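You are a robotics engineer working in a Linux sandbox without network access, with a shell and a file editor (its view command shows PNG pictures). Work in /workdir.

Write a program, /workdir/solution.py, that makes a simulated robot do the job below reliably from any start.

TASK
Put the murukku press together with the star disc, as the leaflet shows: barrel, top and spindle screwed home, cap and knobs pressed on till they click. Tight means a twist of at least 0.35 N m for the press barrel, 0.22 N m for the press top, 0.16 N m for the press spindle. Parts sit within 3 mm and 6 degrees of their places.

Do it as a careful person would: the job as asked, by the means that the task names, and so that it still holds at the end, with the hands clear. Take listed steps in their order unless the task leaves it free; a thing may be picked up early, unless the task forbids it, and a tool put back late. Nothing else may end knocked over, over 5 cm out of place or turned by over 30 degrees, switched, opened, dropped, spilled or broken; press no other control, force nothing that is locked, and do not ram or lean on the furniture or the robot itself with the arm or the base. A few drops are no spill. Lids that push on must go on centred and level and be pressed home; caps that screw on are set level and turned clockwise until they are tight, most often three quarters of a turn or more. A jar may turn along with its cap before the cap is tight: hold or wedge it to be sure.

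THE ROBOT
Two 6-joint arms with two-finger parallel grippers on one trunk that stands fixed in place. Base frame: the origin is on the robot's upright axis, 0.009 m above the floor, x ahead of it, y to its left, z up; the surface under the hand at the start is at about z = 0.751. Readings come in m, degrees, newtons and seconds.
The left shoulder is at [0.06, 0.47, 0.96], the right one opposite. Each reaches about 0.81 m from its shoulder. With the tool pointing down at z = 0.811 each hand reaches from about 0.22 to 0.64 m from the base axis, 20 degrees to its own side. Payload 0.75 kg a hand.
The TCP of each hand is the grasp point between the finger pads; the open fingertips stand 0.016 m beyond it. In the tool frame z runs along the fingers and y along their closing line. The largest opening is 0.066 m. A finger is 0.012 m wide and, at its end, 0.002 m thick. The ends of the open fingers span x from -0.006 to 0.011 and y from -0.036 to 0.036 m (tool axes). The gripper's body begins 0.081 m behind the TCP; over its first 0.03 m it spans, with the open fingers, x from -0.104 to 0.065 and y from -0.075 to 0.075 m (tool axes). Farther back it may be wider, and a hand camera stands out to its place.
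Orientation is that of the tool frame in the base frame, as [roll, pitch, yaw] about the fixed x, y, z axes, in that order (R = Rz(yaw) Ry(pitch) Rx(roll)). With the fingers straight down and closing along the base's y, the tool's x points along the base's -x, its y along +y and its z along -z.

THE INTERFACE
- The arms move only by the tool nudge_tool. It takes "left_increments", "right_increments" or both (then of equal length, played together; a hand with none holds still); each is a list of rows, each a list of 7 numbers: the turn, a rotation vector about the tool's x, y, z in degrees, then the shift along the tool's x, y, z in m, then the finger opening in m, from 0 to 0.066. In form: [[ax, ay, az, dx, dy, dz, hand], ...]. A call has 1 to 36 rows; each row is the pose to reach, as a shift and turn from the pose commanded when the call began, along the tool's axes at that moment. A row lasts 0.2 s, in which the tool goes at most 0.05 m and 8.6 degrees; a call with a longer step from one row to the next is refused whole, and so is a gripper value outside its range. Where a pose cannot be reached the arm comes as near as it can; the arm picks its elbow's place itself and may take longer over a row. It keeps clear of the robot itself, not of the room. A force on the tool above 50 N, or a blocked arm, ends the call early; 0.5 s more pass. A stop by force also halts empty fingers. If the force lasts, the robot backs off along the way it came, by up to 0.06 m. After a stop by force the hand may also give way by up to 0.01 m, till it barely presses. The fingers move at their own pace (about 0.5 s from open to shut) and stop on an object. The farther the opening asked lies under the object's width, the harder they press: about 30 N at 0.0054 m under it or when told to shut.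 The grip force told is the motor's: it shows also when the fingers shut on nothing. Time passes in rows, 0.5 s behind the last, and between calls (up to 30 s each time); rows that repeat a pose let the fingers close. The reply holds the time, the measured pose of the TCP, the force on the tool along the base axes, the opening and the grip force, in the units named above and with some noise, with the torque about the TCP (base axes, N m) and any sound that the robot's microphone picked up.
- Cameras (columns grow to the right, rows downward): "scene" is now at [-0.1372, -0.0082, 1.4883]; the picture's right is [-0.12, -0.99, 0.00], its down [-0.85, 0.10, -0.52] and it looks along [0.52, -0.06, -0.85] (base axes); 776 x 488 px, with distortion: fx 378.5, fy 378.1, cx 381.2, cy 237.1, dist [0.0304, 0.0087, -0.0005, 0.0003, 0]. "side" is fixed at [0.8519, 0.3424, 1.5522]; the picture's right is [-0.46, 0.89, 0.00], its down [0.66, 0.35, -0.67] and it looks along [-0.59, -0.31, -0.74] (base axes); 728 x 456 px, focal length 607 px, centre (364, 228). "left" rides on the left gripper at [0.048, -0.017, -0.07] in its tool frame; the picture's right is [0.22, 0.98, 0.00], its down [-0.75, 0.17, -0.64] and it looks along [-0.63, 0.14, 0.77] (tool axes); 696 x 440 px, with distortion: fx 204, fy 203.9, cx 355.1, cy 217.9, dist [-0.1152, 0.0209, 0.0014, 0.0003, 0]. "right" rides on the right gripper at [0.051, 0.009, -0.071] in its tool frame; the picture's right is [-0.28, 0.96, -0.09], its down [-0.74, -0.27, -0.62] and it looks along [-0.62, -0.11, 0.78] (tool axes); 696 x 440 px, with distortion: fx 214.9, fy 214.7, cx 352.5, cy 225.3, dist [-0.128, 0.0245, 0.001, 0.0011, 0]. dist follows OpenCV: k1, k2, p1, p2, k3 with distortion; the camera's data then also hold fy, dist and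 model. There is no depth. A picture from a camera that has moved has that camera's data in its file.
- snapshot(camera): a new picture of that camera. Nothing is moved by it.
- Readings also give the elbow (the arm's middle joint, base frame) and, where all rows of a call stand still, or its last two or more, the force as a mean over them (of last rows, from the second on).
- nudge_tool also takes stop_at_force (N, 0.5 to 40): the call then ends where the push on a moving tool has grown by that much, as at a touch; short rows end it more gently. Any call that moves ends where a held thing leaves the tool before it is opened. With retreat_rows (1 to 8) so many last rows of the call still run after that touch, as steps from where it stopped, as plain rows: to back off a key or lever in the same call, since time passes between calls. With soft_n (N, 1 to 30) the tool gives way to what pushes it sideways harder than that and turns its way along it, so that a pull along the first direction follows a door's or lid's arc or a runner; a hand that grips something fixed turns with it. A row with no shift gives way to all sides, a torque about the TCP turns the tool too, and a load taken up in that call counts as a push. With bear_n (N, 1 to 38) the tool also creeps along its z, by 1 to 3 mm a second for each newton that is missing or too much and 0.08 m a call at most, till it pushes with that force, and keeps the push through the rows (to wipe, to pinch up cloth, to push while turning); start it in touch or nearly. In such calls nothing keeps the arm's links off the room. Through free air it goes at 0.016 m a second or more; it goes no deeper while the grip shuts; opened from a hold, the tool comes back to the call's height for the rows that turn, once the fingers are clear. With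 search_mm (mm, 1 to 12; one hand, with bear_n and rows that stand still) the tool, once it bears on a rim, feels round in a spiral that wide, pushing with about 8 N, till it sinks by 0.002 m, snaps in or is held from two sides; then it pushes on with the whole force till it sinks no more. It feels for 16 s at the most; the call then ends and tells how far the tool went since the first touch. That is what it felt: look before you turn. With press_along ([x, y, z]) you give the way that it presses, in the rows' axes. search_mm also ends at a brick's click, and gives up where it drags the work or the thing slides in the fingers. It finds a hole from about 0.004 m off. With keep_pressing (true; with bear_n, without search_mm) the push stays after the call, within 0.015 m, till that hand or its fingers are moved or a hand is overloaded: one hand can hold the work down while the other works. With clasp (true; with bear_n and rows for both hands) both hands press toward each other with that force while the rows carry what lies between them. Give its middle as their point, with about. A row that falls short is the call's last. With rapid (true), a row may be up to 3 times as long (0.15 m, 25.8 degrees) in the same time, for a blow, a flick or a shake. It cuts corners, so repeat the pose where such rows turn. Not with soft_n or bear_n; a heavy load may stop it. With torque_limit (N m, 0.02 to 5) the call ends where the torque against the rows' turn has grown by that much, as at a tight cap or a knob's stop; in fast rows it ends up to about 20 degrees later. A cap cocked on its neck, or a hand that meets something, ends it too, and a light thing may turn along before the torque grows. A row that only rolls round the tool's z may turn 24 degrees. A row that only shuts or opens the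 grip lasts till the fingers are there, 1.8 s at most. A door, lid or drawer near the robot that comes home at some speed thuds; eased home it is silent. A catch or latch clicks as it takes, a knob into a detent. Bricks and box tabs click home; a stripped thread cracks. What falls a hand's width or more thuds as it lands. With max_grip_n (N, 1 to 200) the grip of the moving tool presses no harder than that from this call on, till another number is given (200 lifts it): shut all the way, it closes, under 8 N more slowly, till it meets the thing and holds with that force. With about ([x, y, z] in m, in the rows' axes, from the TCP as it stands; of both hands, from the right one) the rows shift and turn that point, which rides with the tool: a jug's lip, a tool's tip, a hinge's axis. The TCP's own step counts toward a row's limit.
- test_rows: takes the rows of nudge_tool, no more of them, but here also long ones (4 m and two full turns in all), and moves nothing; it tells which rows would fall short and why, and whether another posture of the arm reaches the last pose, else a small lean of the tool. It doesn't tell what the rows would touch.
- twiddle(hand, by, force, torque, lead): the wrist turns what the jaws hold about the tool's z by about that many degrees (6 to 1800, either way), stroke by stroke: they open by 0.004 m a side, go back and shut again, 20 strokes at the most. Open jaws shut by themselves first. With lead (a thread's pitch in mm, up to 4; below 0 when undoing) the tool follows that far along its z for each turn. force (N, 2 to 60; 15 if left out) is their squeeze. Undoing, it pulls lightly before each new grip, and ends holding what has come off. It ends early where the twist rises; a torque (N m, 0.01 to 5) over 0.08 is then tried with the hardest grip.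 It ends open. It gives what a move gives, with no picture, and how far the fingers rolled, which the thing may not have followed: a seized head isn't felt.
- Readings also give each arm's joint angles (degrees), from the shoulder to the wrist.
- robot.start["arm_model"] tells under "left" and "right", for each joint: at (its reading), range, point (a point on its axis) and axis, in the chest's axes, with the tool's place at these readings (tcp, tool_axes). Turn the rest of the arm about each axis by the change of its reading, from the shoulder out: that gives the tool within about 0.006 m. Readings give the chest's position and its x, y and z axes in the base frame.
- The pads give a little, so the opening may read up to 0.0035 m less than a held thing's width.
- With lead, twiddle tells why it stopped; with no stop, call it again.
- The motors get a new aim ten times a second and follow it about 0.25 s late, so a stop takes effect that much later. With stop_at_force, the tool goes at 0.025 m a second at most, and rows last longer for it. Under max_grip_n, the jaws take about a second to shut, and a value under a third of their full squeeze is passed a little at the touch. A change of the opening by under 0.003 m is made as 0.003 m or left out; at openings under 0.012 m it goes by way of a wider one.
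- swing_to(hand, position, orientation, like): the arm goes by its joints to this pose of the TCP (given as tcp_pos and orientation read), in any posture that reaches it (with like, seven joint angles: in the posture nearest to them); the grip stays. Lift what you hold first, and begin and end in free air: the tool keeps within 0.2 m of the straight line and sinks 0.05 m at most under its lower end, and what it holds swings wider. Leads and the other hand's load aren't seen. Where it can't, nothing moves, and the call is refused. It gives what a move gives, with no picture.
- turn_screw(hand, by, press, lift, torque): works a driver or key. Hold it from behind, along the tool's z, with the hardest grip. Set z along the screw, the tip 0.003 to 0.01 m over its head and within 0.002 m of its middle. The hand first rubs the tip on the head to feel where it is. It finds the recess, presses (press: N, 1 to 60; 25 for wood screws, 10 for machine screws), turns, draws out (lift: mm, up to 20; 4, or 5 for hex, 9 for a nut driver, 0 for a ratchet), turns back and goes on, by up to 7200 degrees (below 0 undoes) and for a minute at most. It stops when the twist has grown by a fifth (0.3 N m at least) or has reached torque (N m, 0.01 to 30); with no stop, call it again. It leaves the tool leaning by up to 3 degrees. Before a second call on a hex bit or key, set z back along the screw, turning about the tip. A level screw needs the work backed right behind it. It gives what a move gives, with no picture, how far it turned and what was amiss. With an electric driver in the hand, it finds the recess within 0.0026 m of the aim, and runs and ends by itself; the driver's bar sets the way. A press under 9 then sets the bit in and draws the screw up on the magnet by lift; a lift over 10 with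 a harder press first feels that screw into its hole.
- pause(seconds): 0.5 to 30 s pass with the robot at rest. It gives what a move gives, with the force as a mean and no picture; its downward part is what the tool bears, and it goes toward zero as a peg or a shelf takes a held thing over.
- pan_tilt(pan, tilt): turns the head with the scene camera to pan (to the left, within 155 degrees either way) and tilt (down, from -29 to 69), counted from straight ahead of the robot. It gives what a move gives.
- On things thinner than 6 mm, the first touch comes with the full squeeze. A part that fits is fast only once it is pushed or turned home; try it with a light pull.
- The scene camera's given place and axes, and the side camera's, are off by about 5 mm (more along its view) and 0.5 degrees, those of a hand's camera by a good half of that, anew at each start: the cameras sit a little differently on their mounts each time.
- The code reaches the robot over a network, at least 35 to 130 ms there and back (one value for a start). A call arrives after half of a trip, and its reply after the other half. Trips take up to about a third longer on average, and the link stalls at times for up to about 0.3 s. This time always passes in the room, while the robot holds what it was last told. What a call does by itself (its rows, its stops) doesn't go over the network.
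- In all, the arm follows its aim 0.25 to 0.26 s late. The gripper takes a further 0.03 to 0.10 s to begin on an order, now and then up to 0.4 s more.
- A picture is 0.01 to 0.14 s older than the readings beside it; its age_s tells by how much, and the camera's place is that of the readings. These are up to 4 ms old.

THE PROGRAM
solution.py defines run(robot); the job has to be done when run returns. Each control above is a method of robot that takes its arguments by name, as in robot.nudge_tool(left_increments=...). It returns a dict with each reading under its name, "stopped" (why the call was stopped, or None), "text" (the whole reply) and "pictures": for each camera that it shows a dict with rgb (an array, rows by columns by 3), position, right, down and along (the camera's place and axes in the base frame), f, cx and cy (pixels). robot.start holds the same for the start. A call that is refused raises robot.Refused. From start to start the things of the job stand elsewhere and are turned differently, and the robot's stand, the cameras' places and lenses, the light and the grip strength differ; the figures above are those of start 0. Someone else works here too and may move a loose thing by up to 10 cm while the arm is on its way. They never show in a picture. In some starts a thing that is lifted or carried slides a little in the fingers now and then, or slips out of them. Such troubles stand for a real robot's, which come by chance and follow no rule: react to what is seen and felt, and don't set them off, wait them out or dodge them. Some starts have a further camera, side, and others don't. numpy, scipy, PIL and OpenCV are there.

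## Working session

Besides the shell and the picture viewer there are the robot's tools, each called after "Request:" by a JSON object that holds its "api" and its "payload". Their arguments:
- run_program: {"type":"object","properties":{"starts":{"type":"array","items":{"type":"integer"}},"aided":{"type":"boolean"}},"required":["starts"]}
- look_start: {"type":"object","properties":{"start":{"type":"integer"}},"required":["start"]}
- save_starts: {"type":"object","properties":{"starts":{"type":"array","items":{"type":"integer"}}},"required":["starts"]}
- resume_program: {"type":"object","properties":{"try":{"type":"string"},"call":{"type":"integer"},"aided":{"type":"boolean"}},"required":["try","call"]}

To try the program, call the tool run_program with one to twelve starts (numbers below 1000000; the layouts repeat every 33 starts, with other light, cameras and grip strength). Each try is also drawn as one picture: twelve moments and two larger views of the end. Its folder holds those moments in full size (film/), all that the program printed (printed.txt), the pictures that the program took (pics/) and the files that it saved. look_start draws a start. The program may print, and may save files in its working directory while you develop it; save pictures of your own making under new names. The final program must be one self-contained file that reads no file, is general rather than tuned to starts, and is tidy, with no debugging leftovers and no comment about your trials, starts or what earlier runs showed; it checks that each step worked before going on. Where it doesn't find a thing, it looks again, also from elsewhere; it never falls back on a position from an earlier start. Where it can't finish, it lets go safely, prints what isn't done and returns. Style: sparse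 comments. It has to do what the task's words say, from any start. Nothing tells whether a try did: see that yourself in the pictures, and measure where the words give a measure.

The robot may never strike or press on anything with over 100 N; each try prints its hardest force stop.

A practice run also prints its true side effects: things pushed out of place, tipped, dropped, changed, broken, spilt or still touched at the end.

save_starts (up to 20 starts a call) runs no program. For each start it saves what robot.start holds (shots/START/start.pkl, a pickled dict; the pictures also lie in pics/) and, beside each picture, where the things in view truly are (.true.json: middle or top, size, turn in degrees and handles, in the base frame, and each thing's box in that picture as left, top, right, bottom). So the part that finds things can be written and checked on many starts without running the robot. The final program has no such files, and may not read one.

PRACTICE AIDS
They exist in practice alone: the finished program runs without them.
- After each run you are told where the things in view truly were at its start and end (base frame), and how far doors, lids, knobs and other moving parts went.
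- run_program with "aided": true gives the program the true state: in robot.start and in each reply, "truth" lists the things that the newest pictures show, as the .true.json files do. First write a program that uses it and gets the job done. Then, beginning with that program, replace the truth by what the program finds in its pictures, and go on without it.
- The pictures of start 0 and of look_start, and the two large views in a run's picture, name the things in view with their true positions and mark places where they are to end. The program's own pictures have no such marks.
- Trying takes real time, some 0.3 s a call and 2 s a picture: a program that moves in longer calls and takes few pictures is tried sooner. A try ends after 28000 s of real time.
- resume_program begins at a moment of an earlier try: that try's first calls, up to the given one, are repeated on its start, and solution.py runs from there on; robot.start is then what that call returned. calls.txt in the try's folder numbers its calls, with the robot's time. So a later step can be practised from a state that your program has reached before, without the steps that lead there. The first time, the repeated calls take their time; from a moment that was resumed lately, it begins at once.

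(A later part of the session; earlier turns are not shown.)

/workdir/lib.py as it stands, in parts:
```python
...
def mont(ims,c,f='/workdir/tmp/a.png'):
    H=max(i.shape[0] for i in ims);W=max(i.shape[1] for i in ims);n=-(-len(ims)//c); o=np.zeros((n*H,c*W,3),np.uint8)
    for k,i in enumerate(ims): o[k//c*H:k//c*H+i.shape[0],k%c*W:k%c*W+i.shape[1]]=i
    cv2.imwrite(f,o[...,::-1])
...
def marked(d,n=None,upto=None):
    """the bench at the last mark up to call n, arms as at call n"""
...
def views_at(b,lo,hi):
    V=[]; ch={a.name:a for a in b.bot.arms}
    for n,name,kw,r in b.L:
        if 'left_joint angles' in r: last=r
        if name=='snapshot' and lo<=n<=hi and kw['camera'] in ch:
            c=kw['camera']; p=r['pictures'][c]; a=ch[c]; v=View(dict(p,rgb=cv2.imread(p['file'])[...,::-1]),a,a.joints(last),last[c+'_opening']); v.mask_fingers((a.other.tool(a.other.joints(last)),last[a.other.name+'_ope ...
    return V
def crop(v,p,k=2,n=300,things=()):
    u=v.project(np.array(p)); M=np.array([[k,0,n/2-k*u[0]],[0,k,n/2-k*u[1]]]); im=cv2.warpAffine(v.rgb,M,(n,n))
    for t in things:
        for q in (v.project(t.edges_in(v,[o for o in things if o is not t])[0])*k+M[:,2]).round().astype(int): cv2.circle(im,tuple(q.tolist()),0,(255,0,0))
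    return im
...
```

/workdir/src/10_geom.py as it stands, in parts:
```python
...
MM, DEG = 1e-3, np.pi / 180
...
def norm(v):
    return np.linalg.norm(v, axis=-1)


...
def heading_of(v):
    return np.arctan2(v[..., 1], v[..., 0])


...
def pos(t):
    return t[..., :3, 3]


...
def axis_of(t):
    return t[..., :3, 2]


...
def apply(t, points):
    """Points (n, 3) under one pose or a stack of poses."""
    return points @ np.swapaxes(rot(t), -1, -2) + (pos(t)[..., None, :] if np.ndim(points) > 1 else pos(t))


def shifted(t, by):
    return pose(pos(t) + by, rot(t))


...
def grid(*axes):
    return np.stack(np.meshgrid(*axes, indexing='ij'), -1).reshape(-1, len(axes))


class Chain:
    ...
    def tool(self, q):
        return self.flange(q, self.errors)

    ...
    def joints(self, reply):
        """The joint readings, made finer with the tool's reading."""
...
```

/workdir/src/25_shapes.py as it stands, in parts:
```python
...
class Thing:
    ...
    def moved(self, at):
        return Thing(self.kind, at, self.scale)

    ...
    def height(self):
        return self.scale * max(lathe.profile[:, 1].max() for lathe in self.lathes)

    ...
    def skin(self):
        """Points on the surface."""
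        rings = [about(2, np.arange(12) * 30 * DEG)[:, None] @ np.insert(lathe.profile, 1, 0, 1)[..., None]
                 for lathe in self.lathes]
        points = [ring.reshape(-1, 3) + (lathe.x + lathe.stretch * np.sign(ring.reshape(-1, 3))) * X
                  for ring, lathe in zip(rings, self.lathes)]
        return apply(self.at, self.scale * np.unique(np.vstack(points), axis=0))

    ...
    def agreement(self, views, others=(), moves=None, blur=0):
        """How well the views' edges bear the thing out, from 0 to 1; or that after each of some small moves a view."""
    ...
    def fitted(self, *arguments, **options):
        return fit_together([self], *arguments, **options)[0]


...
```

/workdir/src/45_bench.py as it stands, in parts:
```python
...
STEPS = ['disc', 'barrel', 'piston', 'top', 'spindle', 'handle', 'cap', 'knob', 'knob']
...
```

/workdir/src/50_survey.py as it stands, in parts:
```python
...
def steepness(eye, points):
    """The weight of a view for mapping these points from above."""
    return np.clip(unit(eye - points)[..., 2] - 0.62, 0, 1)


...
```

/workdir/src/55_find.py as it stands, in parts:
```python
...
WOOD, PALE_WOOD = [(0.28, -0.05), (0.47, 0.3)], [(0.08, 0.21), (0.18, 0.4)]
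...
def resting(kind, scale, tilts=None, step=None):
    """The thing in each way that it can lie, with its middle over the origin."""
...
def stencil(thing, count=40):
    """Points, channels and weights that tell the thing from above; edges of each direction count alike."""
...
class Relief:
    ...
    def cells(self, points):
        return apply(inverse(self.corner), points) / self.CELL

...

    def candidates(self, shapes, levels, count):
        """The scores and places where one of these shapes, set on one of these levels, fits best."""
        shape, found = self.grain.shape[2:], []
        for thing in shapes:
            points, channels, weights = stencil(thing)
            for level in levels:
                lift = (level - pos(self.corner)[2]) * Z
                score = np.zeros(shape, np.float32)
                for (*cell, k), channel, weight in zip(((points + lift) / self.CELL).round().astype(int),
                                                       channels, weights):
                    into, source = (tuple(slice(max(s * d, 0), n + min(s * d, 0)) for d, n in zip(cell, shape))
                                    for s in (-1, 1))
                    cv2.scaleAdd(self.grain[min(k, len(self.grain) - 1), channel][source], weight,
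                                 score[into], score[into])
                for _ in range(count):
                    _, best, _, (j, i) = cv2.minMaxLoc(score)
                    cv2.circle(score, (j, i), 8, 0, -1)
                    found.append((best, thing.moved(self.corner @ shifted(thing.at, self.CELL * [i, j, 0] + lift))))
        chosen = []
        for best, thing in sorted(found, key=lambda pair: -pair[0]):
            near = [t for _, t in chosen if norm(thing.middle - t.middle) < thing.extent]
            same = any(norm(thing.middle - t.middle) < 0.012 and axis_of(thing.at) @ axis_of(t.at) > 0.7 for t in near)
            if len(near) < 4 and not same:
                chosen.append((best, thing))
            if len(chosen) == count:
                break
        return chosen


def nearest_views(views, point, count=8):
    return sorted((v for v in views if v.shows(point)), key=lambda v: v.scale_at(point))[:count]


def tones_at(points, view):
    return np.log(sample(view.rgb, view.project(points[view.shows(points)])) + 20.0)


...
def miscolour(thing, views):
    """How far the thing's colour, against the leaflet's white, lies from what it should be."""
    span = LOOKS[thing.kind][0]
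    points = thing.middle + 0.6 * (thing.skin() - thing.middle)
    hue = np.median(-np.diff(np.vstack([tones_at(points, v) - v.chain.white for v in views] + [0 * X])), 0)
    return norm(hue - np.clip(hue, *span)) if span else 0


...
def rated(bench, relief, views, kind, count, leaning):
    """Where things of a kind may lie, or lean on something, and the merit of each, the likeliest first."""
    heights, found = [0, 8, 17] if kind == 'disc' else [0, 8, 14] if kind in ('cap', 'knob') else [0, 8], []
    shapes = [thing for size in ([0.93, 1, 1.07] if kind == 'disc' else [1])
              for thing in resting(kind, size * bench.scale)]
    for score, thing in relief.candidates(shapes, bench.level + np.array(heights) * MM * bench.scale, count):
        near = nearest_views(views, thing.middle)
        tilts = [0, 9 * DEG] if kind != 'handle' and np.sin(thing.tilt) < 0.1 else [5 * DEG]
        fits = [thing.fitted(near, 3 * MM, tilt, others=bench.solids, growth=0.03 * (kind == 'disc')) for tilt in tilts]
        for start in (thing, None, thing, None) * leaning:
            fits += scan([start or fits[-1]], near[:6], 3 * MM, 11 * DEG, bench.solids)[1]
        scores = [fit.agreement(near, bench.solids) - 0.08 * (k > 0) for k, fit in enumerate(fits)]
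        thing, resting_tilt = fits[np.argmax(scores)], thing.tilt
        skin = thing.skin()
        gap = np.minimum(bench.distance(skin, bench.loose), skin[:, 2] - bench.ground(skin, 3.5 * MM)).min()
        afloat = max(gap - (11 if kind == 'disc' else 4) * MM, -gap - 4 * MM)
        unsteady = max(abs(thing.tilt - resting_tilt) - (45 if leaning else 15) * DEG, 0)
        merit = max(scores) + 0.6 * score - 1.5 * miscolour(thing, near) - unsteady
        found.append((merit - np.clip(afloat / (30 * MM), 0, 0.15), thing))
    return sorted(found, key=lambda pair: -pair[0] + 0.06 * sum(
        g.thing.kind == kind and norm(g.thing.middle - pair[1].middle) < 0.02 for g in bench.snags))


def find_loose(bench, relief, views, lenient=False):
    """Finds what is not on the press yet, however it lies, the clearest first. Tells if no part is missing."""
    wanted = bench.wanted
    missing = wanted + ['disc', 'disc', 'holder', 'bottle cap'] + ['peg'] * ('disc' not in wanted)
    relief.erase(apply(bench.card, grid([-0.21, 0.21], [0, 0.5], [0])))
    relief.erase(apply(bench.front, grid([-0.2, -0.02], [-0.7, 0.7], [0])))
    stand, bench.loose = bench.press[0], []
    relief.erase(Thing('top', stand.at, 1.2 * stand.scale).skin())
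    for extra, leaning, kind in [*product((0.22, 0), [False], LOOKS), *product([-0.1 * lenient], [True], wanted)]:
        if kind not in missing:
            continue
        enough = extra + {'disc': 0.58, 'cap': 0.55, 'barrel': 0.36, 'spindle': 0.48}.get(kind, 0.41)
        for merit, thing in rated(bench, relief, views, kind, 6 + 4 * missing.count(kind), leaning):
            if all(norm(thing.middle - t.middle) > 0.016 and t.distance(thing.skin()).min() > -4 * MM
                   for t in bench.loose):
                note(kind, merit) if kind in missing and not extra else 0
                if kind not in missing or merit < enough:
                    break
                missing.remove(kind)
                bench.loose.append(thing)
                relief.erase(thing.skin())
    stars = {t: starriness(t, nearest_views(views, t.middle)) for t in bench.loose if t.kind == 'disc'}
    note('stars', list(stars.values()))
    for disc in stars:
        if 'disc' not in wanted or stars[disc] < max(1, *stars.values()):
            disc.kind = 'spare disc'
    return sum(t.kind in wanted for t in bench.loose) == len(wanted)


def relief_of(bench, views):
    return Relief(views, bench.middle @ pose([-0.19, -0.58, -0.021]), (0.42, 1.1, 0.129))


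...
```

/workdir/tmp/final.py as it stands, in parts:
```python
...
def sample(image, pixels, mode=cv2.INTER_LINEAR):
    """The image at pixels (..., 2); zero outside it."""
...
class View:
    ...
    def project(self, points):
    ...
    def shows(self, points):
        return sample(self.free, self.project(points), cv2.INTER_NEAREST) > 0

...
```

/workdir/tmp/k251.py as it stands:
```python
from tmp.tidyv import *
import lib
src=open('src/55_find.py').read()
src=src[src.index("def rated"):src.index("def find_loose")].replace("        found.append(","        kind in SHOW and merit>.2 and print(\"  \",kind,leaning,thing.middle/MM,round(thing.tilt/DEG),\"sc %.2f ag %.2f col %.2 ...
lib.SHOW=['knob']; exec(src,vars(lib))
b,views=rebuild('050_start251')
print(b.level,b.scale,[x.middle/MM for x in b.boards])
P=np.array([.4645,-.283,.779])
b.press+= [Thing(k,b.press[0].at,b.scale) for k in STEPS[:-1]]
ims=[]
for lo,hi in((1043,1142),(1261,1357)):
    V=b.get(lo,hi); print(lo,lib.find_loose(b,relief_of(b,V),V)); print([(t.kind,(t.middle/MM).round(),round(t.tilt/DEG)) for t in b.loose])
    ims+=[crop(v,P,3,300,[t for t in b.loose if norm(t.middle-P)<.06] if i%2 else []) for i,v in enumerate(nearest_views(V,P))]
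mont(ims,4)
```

```bash
cd /workdir; cat py; J=/tmp/bash_jobs.1000/87eaf136a175; cat $J/rc $J/stdout $J/stderr | cut -c1-1200; ps aux --sort=-%cpu | head -5; free -m; nproc
```

```text
#!/bin/sh
cd /workdir; rm -f tmp/a.png; OMP_NUM_THREADS=1 OPENBLAS_NUM_THREADS=1 PYTHONPATH=/workdir:$PYTHONPATH exec python "$@"
0
fit 0.3330795881944266 [ 466.75 -286.48  776.65] 88.01420400998877 col 0.0 [np.float64(0.42), np.float64(0.32), np.float64(0.39), np.float64(0.25), np.float64(0.28), np.float64(0.23), np.float64(0.26), np.float64(0.16)]
relief score 0.23808553971793345
[(0.26, [274, -446, 768]), (0.24, [274, -438, 768]), (0.23, [311, 7, 768]), (0.22, [318, 126, 768]), (0.22, [456, -2, 768]), (0.22, [315, 2, 768]), (0.21, [465, -396, 768]), (0.21, [326, 181, 768]), (0.21, [347, -253, 768]), (0.21, [323, 130, 768]), (0.21, [427, -495, 768]), (0.21, [348, -193, 768]), (0.21, [499, -309, 768]), (0.2, [461, -399, 768]), (0.2, [353, 5, 768]), (0.2, [476, -298, 768]), (0.2, [321, -143, 768]), (0.2, [343, -253, 768]), (0.2, [304, -382, 768]), (0.19, [377, -203, 768]), (0.19, [494, -313, 768]), (0.19, [323, -161, 768]), (0.19, [371, 4, 768]), (0.19, [475, -302, 768]), (0.19, [298, -448, 768]), (0.19, [319, 61, 768]), (0.19, [322, -128, 768]), (0.19, [278, -443, 768]), (0.18, [350, -523, 768]), (0.18, [458, 15, 768])]
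fit 0.2808615278038093 [ 467.08 -286.14  776.05] 89.21937334625875 col 0.0 [np.float64(0.4), np.float64(0.38), np.float64(0.28), np.float64(0.24), np.float64(0.27), np.float64(0.23), np.float64(-0.0), np.float64(0.06)]
relief score 0.2516455716560356
[(0.23, [475, -302, 768]), (0.22, [315, 4, 768]), (0.21, [428, -495, 768]), (0.21, [347, -253, 768]), (0.21, [622, 325, 768]), (0.21, [622, 361, 768]), (0.2, [283, -447, 768]), (0.2, [323, 130, 768]), (0.2, [310, 7, 768]), (0.2, [497, -309, 768]), (0.2, [281, -440, 768]), (0.2, [383, 22, 768]), (0.2, [342, -256, 768]), (0.19, [479, -292, 782]), (0.19, [616, 360, 782]), (0.19, [506, -272, 768]), (0.19, [477, -298, 768]), (0.19, [471, -302, 782]), (0.19, [621, 290, 768]), (0.19, [322, 109, 768]), (0.19, [355, 25, 768]), (0.19, [351, 29, 768]), (0.19, [326, 182, 768]), (0.19, [468, 170, 768]), (0.18, [459, -268, 776]), (0.18, [318, 124, 768]), (0.18, [471, -370, 768]), (0.18, [433, -491, 768]), (0.18, [468, -287, 782]), (0.18, [322, 178, 768])]
fit 0.3198639508635397 [ 466.73 -285.83  775.89] 89.67313914211276 col 0.011814889577658638 [np.float64(0.27), np.float64(0.28), np.float64(0.36), np.float64(0.28), np.float64(0.28), np.float64(0.31), np.float64(0.2), np.float64(0.22)]
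relief score 0.21618844198571263
[(0.23, [311, 7, 768]), (0.22, [347, -253, 768]), (0.22, [426, -498, 768]), (0.22, [315, 2, 768]), (0.21, [326, 182, 768]), (0.21, [342, -254, 768]), (0.2, [351, 29, 768]), (0.2, [267, 299, 768]), (0.2, [477, -296, 768]), (0.2, [323, 130, 768]), (0.2, [365, 174, 768]), (0.19, [353, 5, 768]), (0.19, [270, 298, 782]), (0.19, [462, -626, 776]), (0.19, [355, 25, 768]), (0.19, [362, 179, 768]), (0.19, [344, 92, 768]), (0.19, [467, 168, 768]), (0.19, [385, 22, 768]), (0.19, [460, -631, 776]), (0.19, [433, -493, 768]), (0.19, [318, -141, 768]), (0.18, [474, -301, 768]), (0.18, [318, 52, 768]), (0.18, [478, -304, 768]), (0.18, [322, 109, 768]), (0.18, [191, -606, 782]), (0.18, [469, -371, 768]), (0.18, [464, 173, 768]), (0.18, [237, -36, 782])]
USER       PID %CPU %MEM    VSZ   RSS TTY      STAT START   TIME COMMAND
root     18719  0.7  0.0      0     0 ?        I    14:13   1:28 [kdamond.0]
root         1  0.5  0.3  67580 15568 ?        S<Ll Jan04   8:30 /process_api --firecracker-init --addr 0.0.0.0:2024 --max-ws-buffer-size 32768 --block-local-connections --log-vsock-port 5002 --control-vsock-port 5001 --listen-vsock-port 2024 --tcp-readiness-only --auth-required
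root     19824  0.0  0.0      0     0 ?        I    16:49   0:00 [kworker/0:2-events]
               total        used        free      shared  buff/cache   available
Mem:            3984         392        3562          13         303        3592
Swap:              0           0           0
2
```

View /workdir/tmp/a.png

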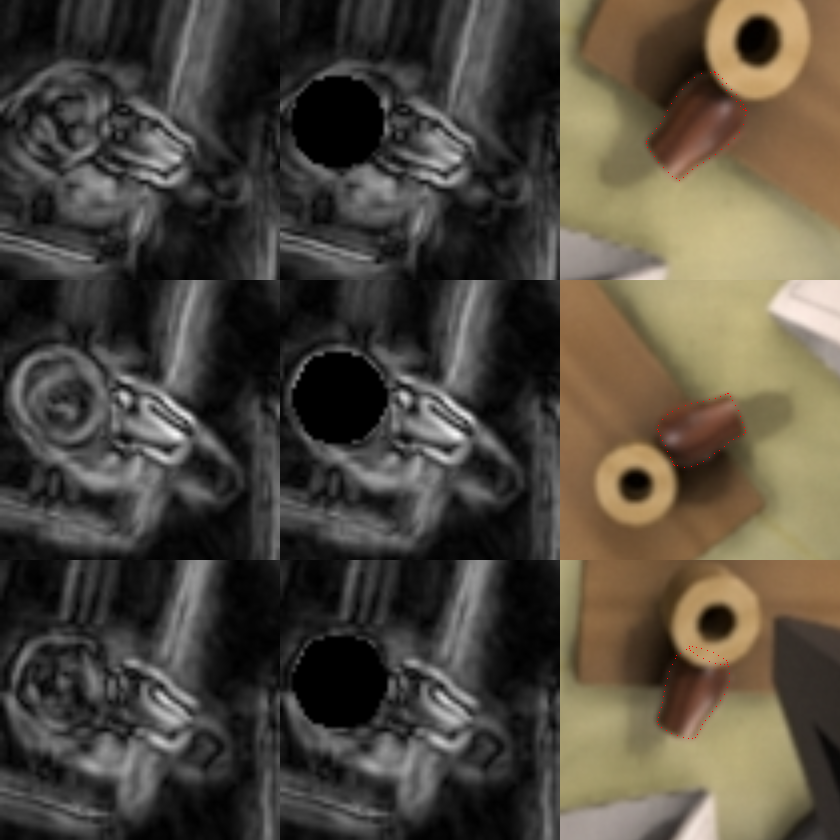

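```bash
cd /workdir && rm -rf tmp/src050 && cp -r src tmp/src050 && PYTHONPATH=. python - <<'EOF'
from tmp.ed import *
sub('55','''    def candidates(self, shapes, levels, count):
        """The scores and places where one of these shapes, set on one of these levels, fits best."""
        shape, found = self.grain.shape[2:], []
        for thing in shapes:
            points, channels, weights = stencil(thing)
            for level in levels:
                lift = (level - pos(self.corner)[2]) * Z
                score = np.zeros(shape, np.float32)
''','''    def miscolours(self, views, span, height):
        """How far the colour round each cell lies from this span, for a thing at this height."""
        nx, ny = self.grain.shape[2:]
        spots = apply(self.corner, grid(np.arange(0.5, nx, 2), np.arange(0.5, ny, 2), [0]) * self.CELL)
        spots[:, 2] = height
        total, weights = 0.01 * 0.15, 0.01
        for view in views:
            hue = -np.diff(np.log(sample(view.rgb, view.project(spots)) + 20.0) - view.chain.white)
            weight = steepness(pos(view.pose), spots) * view.shows(spots)
            total, weights = total + weight * np.minimum(norm(hue - np.clip(hue, *span)), 0.15), weights + weight
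        return cv2.GaussianBlur(cv2.resize(np.float32(total / weights).reshape(nx // 2, -1), (ny, nx)), (0, 0), 2)

    def candidates(self, shapes, levels, count, penalties=None):
        """The scores and places where one of these shapes, set on one of these levels, fits best."""
        shape, found = self.grain.shape[2:], []
        for thing in shapes:
            points, channels, weights = stencil(thing)
            for level, penalty in zip(levels, penalties or [0] * len(levels)):
                lift = (level - pos(self.corner)[2]) * Z
                score = np.zeros(shape, np.float32) - penalty
''')
sub('55','''    for score, thing in relief.candidates(shapes, bench.level + np.array(heights) * MM * bench.scale, count):
''','''    levels = bench.level + np.array(heights) * MM * bench.scale
    # On a board, a knob's edges are too faint to single it out without its colour.
    penalties = [1.5 * relief.miscolours(views, WOOD, level + 0.014) for level in levels if kind == 'knob']
    for score, thing in relief.candidates(shapes, levels, count, penalties):
''')
EOF
sed -i 's/for lo,hi in((1043,1142),(1261,1357))/for lo,hi in((11,143),(1043,1142),(1261,1357))/' tmp/k251.py; time timeout 560 ./py tmp/k251.py
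```

```text
0.756522326902832 1.03025902189444 [array([388.94,  87.77, 760.52]), array([ 384.33, -377.1 ,  760.52])]
   knob False [ 262.25 -446.6   775.5 ] 89 sc 0.31 ag 0.61 col 0.00 afl -3.0 => 0.80
   knob False [ 274.42 -445.09  768.71] 85 sc 0.26 ag 0.27 col 0.00 afl 3.3 => 0.43
   knob False [ 261.92 -447.16  775.71] 89 sc 0.18 ag 0.39 col 0.00 afl -3.4 => 0.49
   knob False [ 269.46 -445.23  767.  ] 89 sc 0.17 ag 0.20 col 0.00 afl 5.4 => 0.30
   knob False [ 467.88 -288.15  780.79] 88 sc 0.15 ag 0.13 col 0.00 afl 0.8 => 0.21
   knob False [ 466.68 -286.47  776.7 ] 88 sc 0.15 ag 0.37 col 0.00 afl -3.5 => 0.46
   knob False [ 468.35 -284.5   774.13] 92 sc 0.13 ag 0.15 col 0.00 afl -3.4 => 0.23
11 True
[('spare disc', array([347., 162., 773.]), 0), ('spare disc', array([344.,  94., 773.]), 0), ('holder', array([ 456., -317.,  780.]), 0), ('bottle cap', array([ 476., -640.,  773.]), 87), ('knob', array([ 262., -447.,  776.]), 89), ('peg', array([ 276., -440.,  761.]), 0)]
   knob False [ 466.78 -286.13  776.32] 88 sc 0.13 ag 0.36 col 0.00 afl -4.0 => 0.43
   knob False [ 468.25 -286.11  776.29] 86 sc 0.09 ag 0.19 col 0.00 afl -3.3 => 0.24
   knob False [ 466.78 -286.13  776.32] 88 sc 0.13 ag 0.36 col 0.00 afl -4.0 => 0.43
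   knob False [ 468.25 -286.11  776.29] 86 sc 0.09 ag 0.19 col 0.00 afl -3.3 => 0.24
   knob False [314.86   1.97 761.18] 90 sc 0.08 ag 0.29 col 0.07 afl 11.4 => 0.23
1043 True
[('spare disc', array([347., 162., 774.]), 0), ('spare disc', array([338.,  19., 774.]), 0), ('holder', array([ 456., -317.,  780.]), 0), ('bottle cap', array([ 477., -640.,  773.]), 86), ('peg', array([340.,  93., 768.]), 0), ('knob', array([ 467., -286.,  776.]), 88)]
   knob False [ 466.65 -285.89  776.05] 89 sc 0.13 ag 0.38 col 0.01 afl -3.6 => 0.44
   knob False [ 466.43 -285.73  777.02] 90 sc 0.11 ag 0.18 col 0.03 afl -2.8 => 0.20
   knob False [ 466.65 -285.89  776.05] 89 sc 0.13 ag 0.38 col 0.01 afl -3.6 => 0.44
   knob False [ 466.43 -285.73  777.02] 90 sc 0.11 ag 0.18 col 0.03 afl -2.8 => 0.20
1261 True
[('spare disc', array([347., 162., 774.]), 0), ('spare disc', array([338.,  19., 774.]), 0), ('holder', array([ 456., -316.,  779.]), 0), ('bottle cap', array([ 479., -644.,  773.]), 93), ('peg', array([344.,  93., 769.]), 0), ('knob', array([ 467., -286.,  776.]), 89)]
real	0m55.352s
user	0m55.795s
sys	0m2.174s
```

```bash
cd /workdir && PYTHONPATH=. python - <<'EOF'
from tmp.ed import *
sub('55',"'barrel': 0.36, 'spindle': 0.48}","'barrel': 0.36, 'spindle': 0.48, 'knob': 0.38}")
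EOF
cat > tmp/kreg.py <<'EOF'
from lib import *
import lib
from glob import glob
cv2.setNumThreads(1)
D=sorted(glob('runs/04[5-9]_*'))[int(sys.argv[1])::2]
_r=lib.rated
def rated(*a):
    r=_r(*a)
    if a[3]=='knob': M.extend(r)
    return r
lib.rated=rated
for d in D:
    d=d[5:]; M=[]
    try:
        m=min(int(f.split('_')[-1][:-4]) for f in glob('runs/%s/mark_*.pkl'%d)); b=marked(d,m)
    except Exception as e: print(d,'skip',e); continue
    old=[t for t in b.loose if t.kind=='knob']; A=views_at(b,0,m); V=A[:28]
    ok=lib.find_loose(b,relief_of(b,V),V); new=[t for t in b.loose if t.kind=='knob']
    T=[np.array(t['centre']) for v in V for t in v.truth or [] if t['name']=='wooden knob']
    ref=T or [t.middle for t in old]
    print(d,len(A),ok,'truth' if T else 'old',[(round(min(norm(t.middle-r) for r in ref)/MM),round(float(max(axis_of(t.at)@axis_of(o.at) for o in old)),2),round(float(max(s for s,x in M if x is t)),2)) for t in new],
          'false %.2f'%max([s for s,x in M if min(norm(x.middle-r) for r in ref)>.03]+[0]),flush=True)
EOF
(./py tmp/kreg.py 0 > tmp/kreg0.txt 2>&1 &  ./py tmp/kreg.py 1 > tmp/kreg1.txt 2>&1; wait); sort tmp/kreg0.txt tmp/kreg1.txt
```

```text
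Still running in the background as job /tmp/bash_jobs.1000/ea38fd96c0cc (pid 20163).
```

```bash
cd /workdir && sort tmp/kreg0.txt tmp/kreg1.txt
```

```text
045_start109 28 True old [(0, 1.0, 0.87), (0, 1.0, 0.61)] false 0.03
045_start111 76 False old [(0, 1.0, 0.76), (5, 1.0, 0.45)] false 0.19
045_start112 28 True old [(0, 1.0, 0.84), (0, 1.0, 0.67)] false 0.19
045_start115 28 True old [(0, 1.0, 0.9), (0, 1.0, 0.7)] false 0.12
045_start117 28 True old [(0, 1.0, 0.77), (0, 1.0, 0.64)] false 0.16
045_start66 28 True old [(0, 1.0, 0.63), (0, 1.0, 0.59)] false 0.07
045_start68 28 True old [(0, 1.0, 0.84), (0, 1.0, 0.51)] false 0.13
045_start69 28 True old [(0, 1.0, 0.89), (0, -0.03, 0.47)] false 0.19
045_start71 28 True old [(0, 1.0, 0.91), (0, 1.0, 0.88)] false 0.29
045_start72 28 True old [(0, 1.0, 0.94), (0, 1.0, 0.92)] false 0.04
045_start81 28 True old [(0, 1.0, 0.9), (0, 1.0, 0.71)] false 0.20
045_start90 28 True old [(0, 1.0, 0.81), (0, 1.0, 0.63)] false 0.24
046_start136 28 True old [(0, 1.0, 0.87), (0, 1.0, 0.77)] false 0.05
046_start137 28 True old [(0, 1.0, 0.9), (0, 1.0, 0.63)] false 0.07
046_start139 28 True old [(0, 1.0, 0.73), (0, 1.0, 0.65)] false 0.20
046_start140 28 True old [(0, 1.0, 0.79), (0, 1.0, 0.78)] false 0.17
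046_start141 28 True old [(0, 1.0, 0.86), (0, 1.0, 0.78)] false 0.16
046_start143 28 True old [(0, 1.0, 0.84), (0, 1.0, 0.74)] false 0.21
046_start146 28 True old [(0, 1.0, 0.88), (0, 1.0, 0.82)] false 0.29
046_start149 28 True old [(0, 1.0, 0.74), (0, 1.0, 0.56)] false 0.00
046_start151 28 True old [(0, 1.0, 0.78), (0, 1.0, 0.62)] false 0.00
046_start156 28 True old [(0, 1.0, 0.88), (0, 1.0, 0.63)] false 0.00
047_start141 28 True old [(0, 1.0, 0.87), (0, 1.0, 0.82)] false 0.22
047_start166 28 True old [(0, 1.0, 0.67), (0, 1.0, 0.54)] false 0.10
047_start167 28 True old [(0, 1.0, 0.93), (0, 1.0, 0.61)] false 0.10
047_start168 28 True old [(0, 1.0, 0.88), (0, 1.0, 0.86)] false 0.06
047_start171 28 True old [(0, 1.0, 0.88), (0, 1.0, 0.85)] false 0.07
047_start174 28 True old [(0, 1.0, 0.92), (0, 1.0, 0.76)] false 0.10
047_start175 28 True old [(0, 1.0, 0.79), (0, 1.0, 0.44)] false 0.13
047_start177 76 True old [(0, 1.0, 0.81), (5, 0.99, 0.43)] false 0.12
047_start178 52 True old [(1, 1.0, 0.84), (0, 1.0, 0.69)] false 0.07
047_start180 28 True old [(0, 1.0, 0.78), (0, 1.0, 0.72)] false 0.12
047_start181 28 True old [(0, 1.0, 0.91), (0, 1.0, 0.65)] false 0.12
047_start183 28 True old [(0, 1.0, 0.84), (0, 1.0, 0.59)] false 0.12
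048_start180 28 True old [(0, 1.0, 0.81), (0, 1.0, 0.79)] false 0.13
048_start181 28 True old [(0, 1.0, 0.81), (0, 1.0, 0.69)] false 0.02
048_start185 28 True old [(0, 1.0, 0.81), (0, 1.0, 0.55)] false 0.17
048_start186 28 True old [(0, 1.0, 0.76), (0, 1.0, 0.69)] false 0.20
048_start187 28 True old [(0, 1.0, 0.89), (0, 1.0, 0.89)] false 0.19
048_start188 28 True old [(0, 1.0, 0.89), (0, 1.0, 0.75)] false 0.00
048_start190 28 True old [(0, 1.0, 0.94), (0, 1.0, 0.66)] false 0.17
048_start191 28 True old [(0, 1.0, 0.68), (0, 1.0, 0.57)] false 0.01
048_start192 28 True old [(0, 1.0, 0.6), (0, 1.0, 0.6)] false 0.18
048_start193 28 True old [(0, 1.0, 0.8), (0, 1.0, 0.63)] false 0.07
048_start194 28 True old [(0, 1.0, 0.72), (0, 1.0, 0.58)] false 0.10
048_start195 28 True old [(0, 1.0, 0.73), (0, 1.0, 0.72)] false 0.15
049_start181 28 True old [(0, 1.0, 0.77), (0, 1.0, 0.65)] false 0.14
049_start196 76 False old [(0, 1.0, 0.63)] false 0.23
049_start197 28 True old [(0, 1.0, 0.96), (0, 1.0, 0.49)] false 0.00
049_start198 28 True old [(1, 1.0, 0.52), (0, 1.0, 0.48)] false 0.23
049_start199 28 True old [(0, 1.0, 0.74), (0, 1.0, 0.67)] false 0.25
049_start200 28 True old [(0, 1.0, 0.82), (0, 1.0, 0.64)] false 0.22
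049_start201 28 True old [(0, 1.0, 0.76), (0, 1.0, 0.74)] false 0.02
049_start203 28 True old [(0, 1.0, 0.89), (0, 1.0, 0.76)] false 0.21
049_start205 28 True old [(0, 1.0, 0.8), (0, 1.0, 0.72)] false 0.11
049_start208 28 True old [(0, 1.0, 0.93), (0, 1.0, 0.62)] false 0.27
049_start211 28 True old [(0, 1.0, 0.89), (0, 1.0, 0.77)] false 0.26
049_start217 76 False old [(1, 1.0, 0.75), (3, -0.4, 0.42)] false 0.15
```

```bash
cd /workdir && cat > tmp/kreg2.py <<'EOF'
from lib import *
import lib
from glob import glob
_r=lib.rated
def rated(*a):
    r=_r(*a)
    if a[3]=='knob': M.extend(r)
    return r
lib.rated=rated; ims=[]
for d in ('045_start69','049_start217','049_start196','045_start111'):
    m=min(int(f.split('_')[-1][:-4]) for f in glob('runs/%s/mark_*.pkl'%d)); b=marked(d,m)
    old=[t for t in b.loose if t.kind=='knob']; A=views_at(b,0,m); print(d,'old',[((t.middle/MM).round(),round(t.tilt/DEG),round(heading_of(axis_of(t.at))/DEG)) for t in old])
    for V in (A[:28],A[28:52],A[52:]):
        if not V: continue
        M=[]; ok=lib.find_loose(b,relief_of(b,V),V); new=[t for t in b.loose if t.kind=='knob']
        print(' ',ok,list((Counter(STEPS)-Counter(t.kind for t in b.loose)).elements()),[((t.middle/MM).round(),round(t.tilt/DEG),round(heading_of(axis_of(t.at))/DEG)) for t in new])
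        R=sorted([(s,x) for s,x in M if norm(x.middle-new[0].middle)>.03],key=lambda p:-p[0])
        print('    ',[(round(float(s),2),(x.middle/MM).round().tolist(),round(x.tilt/DEG)) for s,x in R[:5]])
        t=R[0][1]; ims+=[crop(v,t.middle,3,200,[t]) for v in nearest_views(V,t.middle)[:3]]
mont(ims,6)
EOF
timeout 570 ./py tmp/kreg2.py; grep -h "knob" runs/045_start69/out.txt | head -5 | cut -c1-250
```

```text
045_start69 old [(array([ 275., -354.,  778.]), 180, 100), (array([ 375., -404.,  774.]), 80, 25)]
  True [] [(array([ 275., -354.,  778.]), 180, 102), (array([ 375., -404.,  773.]), 88, -149)]
     [(0.47, [375.0, -404.0, 773.0], 88), (0.47, [375.0, -404.0, 773.0], 88), (0.37, [376.0, -404.0, 773.0], 96), (0.37, [376.0, -404.0, 773.0], 96), (0.19, [345.0, -175.0, 769.0], 85)]
049_start217 old [(array([ 552., -138.,  763.]), 83, 28), (array([ 406., -265.,  772.]), 90, -29)]
  False ['cap'] [(array([ 552., -138.,  764.]), 83, 27), (array([ 408., -262.,  773.]), 87, 142)]
     [(0.42, [408.0, -262.0, 773.0], 87), (0.42, [408.0, -262.0, 773.0], 87), (0.27, [410.0, -264.0, 778.0], 91), (0.27, [410.0, -264.0, 778.0], 91), (0.2, [412.0, -264.0, 766.0], 86)]
  False ['cap'] [(array([ 552., -138.,  764.]), 83, 27), (array([ 405., -266.,  771.]), 88, 142)]
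     [(0.59, [405.0, -266.0, 771.0], 88), (0.59, [405.0, -266.0, 771.0], 88), (0.28, [406.0, -265.0, 776.0], 87), (0.28, [406.0, -265.0, 776.0], 87), (0.24, [405.0, -261.0, 771.0], 89)]
  False ['knob'] [(array([ 552., -138.,  763.]), 83, 28)]
     [(0.38, [408.0, -262.0, 772.0], 88), (0.38, [408.0, -262.0, 772.0], 88), (0.38, [408.0, -262.0, 772.0], 88), (0.38, [408.0, -262.0, 772.0], 88), (0.31, [412.0, -264.0, 772.0], 89)]
049_start196 old [(array([ 241., -422.,  764.]), 87, 81)]
  False ['knob'] [(array([ 241., -422.,  764.]), 89, 82)]
     [(0.23, [456.0, 85.0, 771.0], 83), (0.23, [456.0, 85.0, 771.0], 82), (0.22, [458.0, 85.0, 776.0], 89), (0.22, [458.0, 85.0, 776.0], 89), (0.18, [304.0, 213.0, 762.0], 89)]
  False ['knob'] [(array([ 241., -422.,  765.]), 89, 82)]
     [(0.22, [293.0, 33.0, 759.0], 93), (0.22, [293.0, 33.0, 759.0], 93), (0.22, [293.0, 33.0, 759.0], 93), (0.22, [293.0, 33.0, 759.0], 93), (0.2, [455.0, 85.0, 775.0], 85)]
  False ['knob'] [(array([ 241., -422.,  764.]), 87, 81)]
     [(0.2, [457.0, 90.0, 778.0], 82), (0.2, [457.0, 90.0, 778.0], 82), (0.2, [457.0, 90.0, 778.0], 82), (0.2, [457.0, 90.0, 778.0], 82), (0.17, [298.0, 30.0, 765.0], 86)]
045_start111 old [(array([ 611., -222.,  777.]), 88, 77), (array([ 505., -279.,  784.]), 89, 98)]
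  False ['cap'] [(array([ 611., -222.,  776.]), 89, 76), (array([ 510., -279.,  786.]), 89, 101)]
     [(0.45, [510.0, -279.0, 786.0], 89), (0.45, [510.0, -279.0, 786.0], 89), (0.45, [506.0, -280.0, 785.0], 89), (0.45, [506.0, -280.0, 785.0], 89), (0.22, [514.0, -270.0, 777.0], 90)]
  False ['cap'] [(array([ 610., -222.,  777.]), 89, 76), (array([ 505., -279.,  785.]), 89, 98)]
     [(0.67, [505.0, -279.0, 785.0], 89), (0.47, [506.0, -279.0, 786.0], 89), (0.27, [512.0, -270.0, 776.0], 86), (0.23, [328.0, 343.0, 777.0], 88), (0.2, [507.0, -267.0, 777.0], 90)]
  True [] [(array([ 611., -222.,  777.]), 88, 77), (array([ 510., -278.,  785.]), 89, 101)]
     [(0.42, [510.0, -278.0, 785.0], 89), (0.42, [510.0, -278.0, 785.0], 89), (0.36, [510.0, -278.0, 784.0], 89), (0.36, [510.0, -278.0, 784.0], 89), (0.23, [512.0, -269.0, 776.0], 90)]
knob 0.512
==== knob
MARK knob 1044 clock 1748 real 2901 cpu 199 mem 330
==== knob
MARK knob 1142 clock 1911 real 3118 cpu 217 mem 330
```

View /workdir/tmp/a.png

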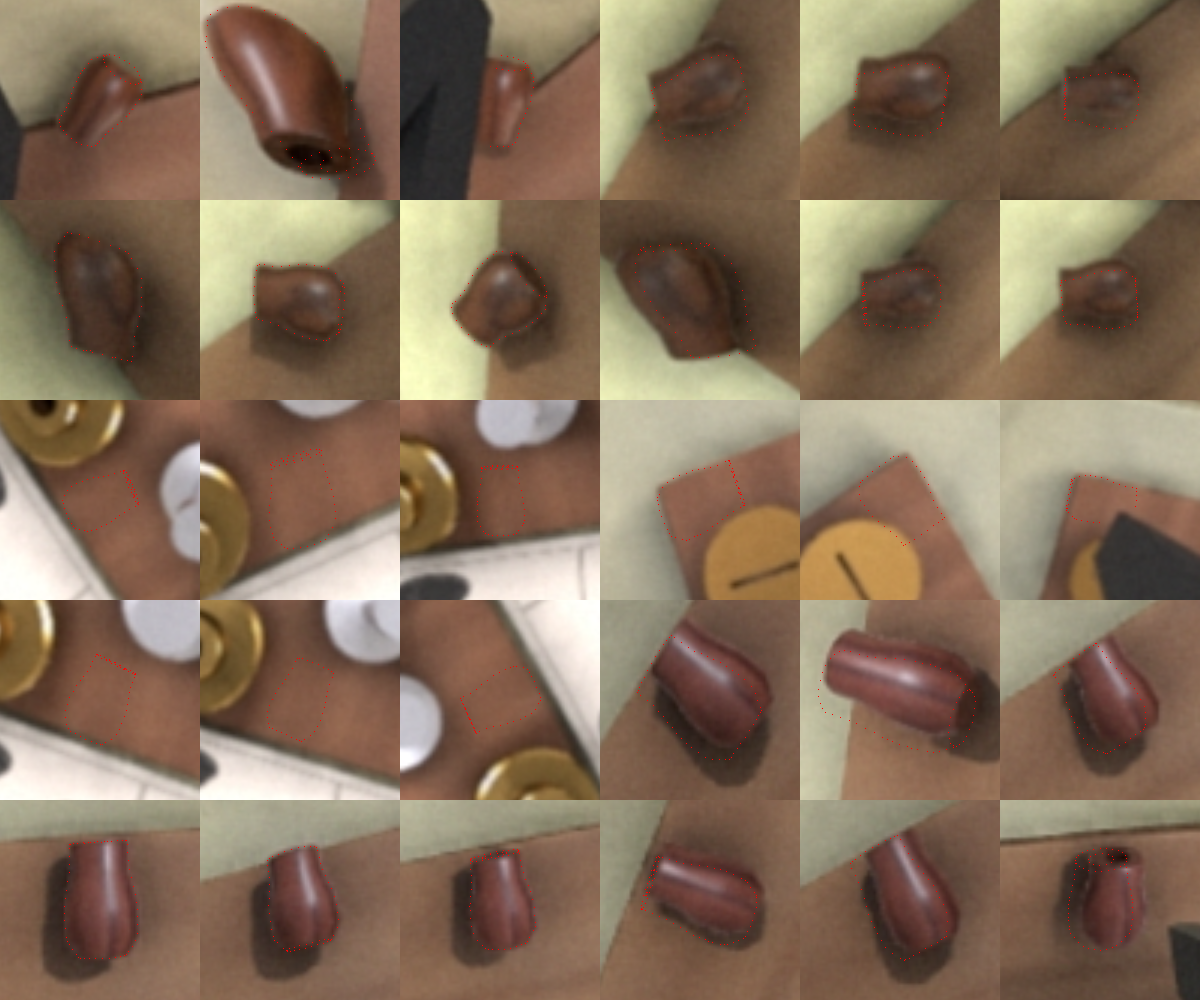

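```bash
cd /workdir && sed -n '/==== knob/,$p' runs/049_start196/out.txt | cut -c1-170 | grep -v "^press\|^load\|^lower" | head -50
```

```text
==== knob
  grasp 1.75 right (20.5 22.8 5) 80 False
   likeliest 1 0.503 0.528 0.397 [-0.   0.1 -0.1]
   likeliest 0 0.544 0.544 0.391 [ 0.1 -0.  -0. ]
   at [-0.7  0.5 -0.7] 5
   grip -0.223
   watch left 0.155 22 -150 15 0.00252 1
   press 0.355 0.355 2 [-0.5  0.4] [0.1 0.2]
   likeliest 1 0.571 0.604 0.373 [-0.3 -0.2  0.1]
  load 1042 [ 1.2 -0.6 25.2] 0.759
   press 0.336 0.336 2 [-0. -0.] [0.3 0.2]
   likeliest 0 0.592 0.592 0.588 [ 0.1  0.1 -0.2]
  load 1045 [-1.2  1.   6. ] 0.0989
  settled [ 0.3 -0.   2.8]
    down [0.8 0.4 0.2] 4
    down [ 0.4  0.5 -1.4] 3.1
    down [-0.2 -0.2 -3.2] 4.1
    down [-0.1 -0.3 -5.3] 3.9
    down [ -0.2  -0.6 -11.6] 3.5
   press 0.35 0.351 2 [0.1 0.1] [0.5 0.3]
   likeliest 0 0.493 0.493 0.496 [ 0.1 -0.2 -0.1]
  load 1054 [  0.   -0.2 -11.6] 0.141
   press 0.349 0.349 2 [-0.1  0. ] [0.3 0.2]
   likeliest 1 0.563 0.598 0.55 [ 0.3 -0.4  1.3]
  INSPECT 1060 0.644 1.4 1.16 0.598
  pinch right [ 0.  -0.  -1.3] 38.1 snap
   watch left 0.13 22 -150 15 0.00755 1
   press 0.28 0.314 2 [ 1.  -0.1] [0.2 0.3]
   likeliest 0 0.529 0.529 0.531 [-0.2  0.6 -0.6]
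  INSPECT 1082 0.662 -0.609 8.54e-07 0.529
MARK knob 1088 clock 1910 real 2632 cpu 340 mem 324
==== knob
knob 0.28
knob 0.196
stars (0.38 0.296)
FOUND False 1190
knob 0.278
stars (0.348 0.301)
FOUND False 1295
TROUBLE 1295 it is not to be seen
knob 0.275
knob 0.297
stars (0.401 0.314)
FOUND False 1401
knob 0.311
stars (0.366 0.305)
FOUND True 1501
  grasp 1.27 right (20.5 22.8 5) 70 False
   likeliest 2 0.292 0.474 0.474 [ 0.5 -0.  -0.2]
  grasp 1.49 right (20.5 22.8 5) 80 False
```

```bash
cd /workdir && cat > tmp/k196.py <<'EOF'
from lib import *
import lib
from glob import glob
d='049_start196'; m=min(int(f.split('_')[-1][:-4]) for f in glob('runs/%s/mark_*.pkl'%d))
b=marked(d,1100); V=views_at(b,1402,1501); lib.find_loose(b,relief_of(b,V),V,True); K=[t for t in b.loose if t.kind=='knob']
print([(t.middle/MM,t.tilt/DEG) for t in K])
a=b.bot.arms[1]
for n,name,kw,r in b.L:
    if 1501<n<1560 and 'right_opening' in r and r['right_gripper_force']>15: P=pos(a.tool(a.joints(r))); print(n,P/MM); break
b=marked(d,m); A=views_at(b,0,m); ims=[]
for V in (A[:28],A[28:52],A[52:]):
    near=nearest_views(V,P); 
    s,t=max(((f.agreement(near),f) for dx in grid([-.005,.005],[-.005,.005]) for f in (t.moved(shifted(t.at,np.r_[P[:2]+dx,b.level+.008])).fitted(near,3*MM,5*DEG) for t in resting('knob',b.scale,[88,0,180],45*DEG))),key=lambda x:x[0])
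    R=relief_of(b,V); i,j,k=R.cells(t.middle).round().astype(int); pm=R.miscolours(V,WOOD,b.level+.022)
    print(s,t.middle/MM,t.tilt/DEG,miscolour(t,near),pm[i,j])
    ims+=[crop(v,t.middle,3,200,[t] if k%2 else []) for k,v in enumerate(near[:4])]
    for g in (np.hypot(*R.grain[k,:2,i-25:i+25,j-25:j+25])*400,pm[i-25:i+25,j-25:j+25]*1700): ims.append(cv2.resize(np.dstack([np.uint8(np.clip(g,0,255))]*3),None,fx=4,fy=4))
mont(ims,6)
EOF
timeout 570 ./py tmp/k196.py
```

```text
[]
1522 [ 443.22 -268.2   781.21]
0.16953033750548432 [ 448.63 -275.29  772.26] 92.53181162483544 0.05274418948698556 0.053279594
0.1814455734005561 [ 449.22 -274.72  770.01] 89.97982848787326 0.063308476667993 0.061751466
0.22664196371817627 [ 448.51 -274.7   770.83] 91.35438839446607 0.06348405387852174 0.060902648
```

View /workdir/tmp/a.png

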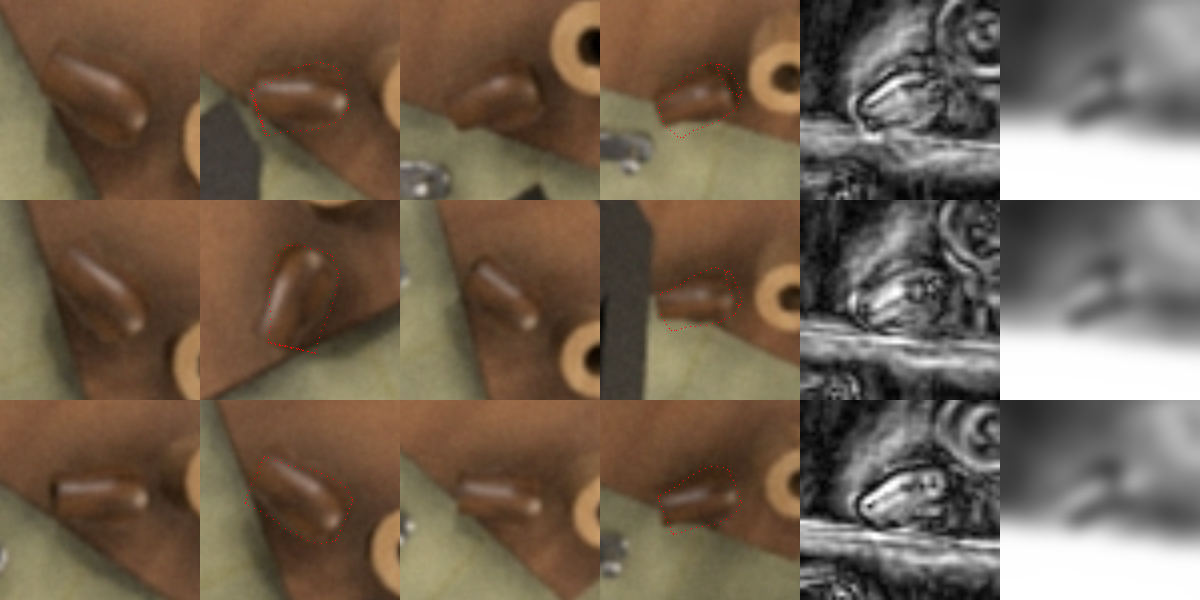

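```bash
cd /workdir && cat > tmp/khue.py <<'EOF'
from lib import *
from glob import glob
def hue(thing,views):
    points = thing.middle + 0.6 * (thing.skin() - thing.middle)
    return np.median(-np.diff(np.vstack([tones_at(points, v) - v.chain.white for v in views] + [0 * X])), 0)
H=[];B=[]
for d in sorted(glob('runs/04[2-9]_*')):
    d=d[5:]
    try: m=min(int(f.split('_')[-1][:-4]) for f in glob('runs/%s/mark_*.pkl'%d)); b=marked(d,m); V=views_at(b,0,m)[:28]
    except Exception as e: continue
    if len(V)<20: continue
    K=[t for t in b.loose if t.kind=='knob']
    h=[hue(t,nearest_views(V,t.middle)) for t in K]; H+=h
    for s in b.boards:
        p=apply(s.at,grid(np.linspace(-.07,.07,9),np.linspace(-.09,.09,9),[.008]))
        B.append(np.median(-np.diff(np.vstack([tones_at(p, v) - v.chain.white for v in nearest_views(V,s.middle)])), 0))
    if max(norm(x-np.clip(x,*WOOD)) for x in h)>.01 or '196' in d: print(d,h,B[-2:],flush=True)
print(np.percentile(H,[0,2,10,50,90,98,100],axis=0).T, np.percentile(B,[0,2,10,50,90,98,100],axis=0).T,sep='\n')
im=np.full((600,600,3),255,np.uint8); f=lambda h:(int((h[0]-.05)*1000),int(500-h[1]*1000))
for h in B: cv2.circle(im,f(h),3,(0,0,255))
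for h in H: cv2.circle(im,f(h),3,(255,0,0),-1)
cv2.rectangle(im,f(WOOD[0]),f(WOOD[1]),(0,0,0)); mont([im],1)
EOF
timeout 570 ./py tmp/khue.py
```

```text
042_start73 [array([0.25, 0.14]), array([0.28, 0.19])] [array([0.24, 0.15]), array([0.24, 0.2 ])]
043_start23 [array([0.26, 0.18]), array([0.27, 0.2 ])] [array([0.18, 0.2 ]), array([0.18, 0.17])]
043_start24 [array([0.25, 0.17]), array([0.27, 0.19])] [array([0.2 , 0.27]), array([0.22, 0.29])]
043_start29 [array([0.25, 0.12]), array([0.25, 0.14])] [array([0.19, 0.2 ]), array([0.2 , 0.18])]
043_start30 [array([0.23, 0.13]), array([0.26, 0.17])] [array([0.23, 0.29]), array([0.21, 0.26])]
044_start32 [array([0.29, 0.19]), array([0.27, 0.15])] [array([0.24, 0.28]), array([0.24, 0.24])]
045_start81 [array([0.29, 0.23]), array([0.31, 0.32])] [array([0.28, 0.17]), array([0.3 , 0.26])]
046_start140 [array([0.26, 0.27]), array([0.31, 0.29])] [array([0.22, 0.23]), array([0.24, 0.25])]
046_start146 [array([0.3 , 0.06]), array([0.26, 0.05])] [array([0.25, 0.26]), array([0.25, 0.23])]
047_start174 [array([0.29, 0.24]), array([0.27, 0.18])] [array([0.22, 0.24]), array([0.2, 0.2])]
047_start175 [array([0.28, 0.29]), array([0.31, 0.35])] [array([0.22, 0.25]), array([0.21, 0.24])]
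048_start192 [array([0.27, 0.26]), array([0.27, 0.25])] [array([0.23, 0.24]), array([0.23, 0.2 ])]
048_start193 [array([0.33, 0.31]), array([0.33, 0.33])] [array([0.2, 0.2]), array([0.2 , 0.24])]
048_start195 [array([0.26, 0.18]), array([0.31, 0.17])] [array([0.21, 0.19]), array([0.26, 0.16])]
049_start196 [array([0.24, 0.22])] [array([0.25, 0.17]), array([0.25, 0.19])]
049_start201 [array([0.26, 0.33]), array([0.26, 0.27])] [array([0.2 , 0.17]), array([0.18, 0.22])]
049_start217 [array([0.25, 0.08]), array([0.26, 0.09])] [array([0.22, 0.24]), array([0.22, 0.17])]
[[ 0.23  0.25  0.27  0.32  0.39  0.43  0.46]
 [-0.02  0.02  0.05  0.13  0.23  0.32  0.35]]
[[0.15 0.16 0.18 0.23 0.27 0.3  0.32]
 [0.1  0.12 0.14 0.22 0.32 0.39 0.44]]
```

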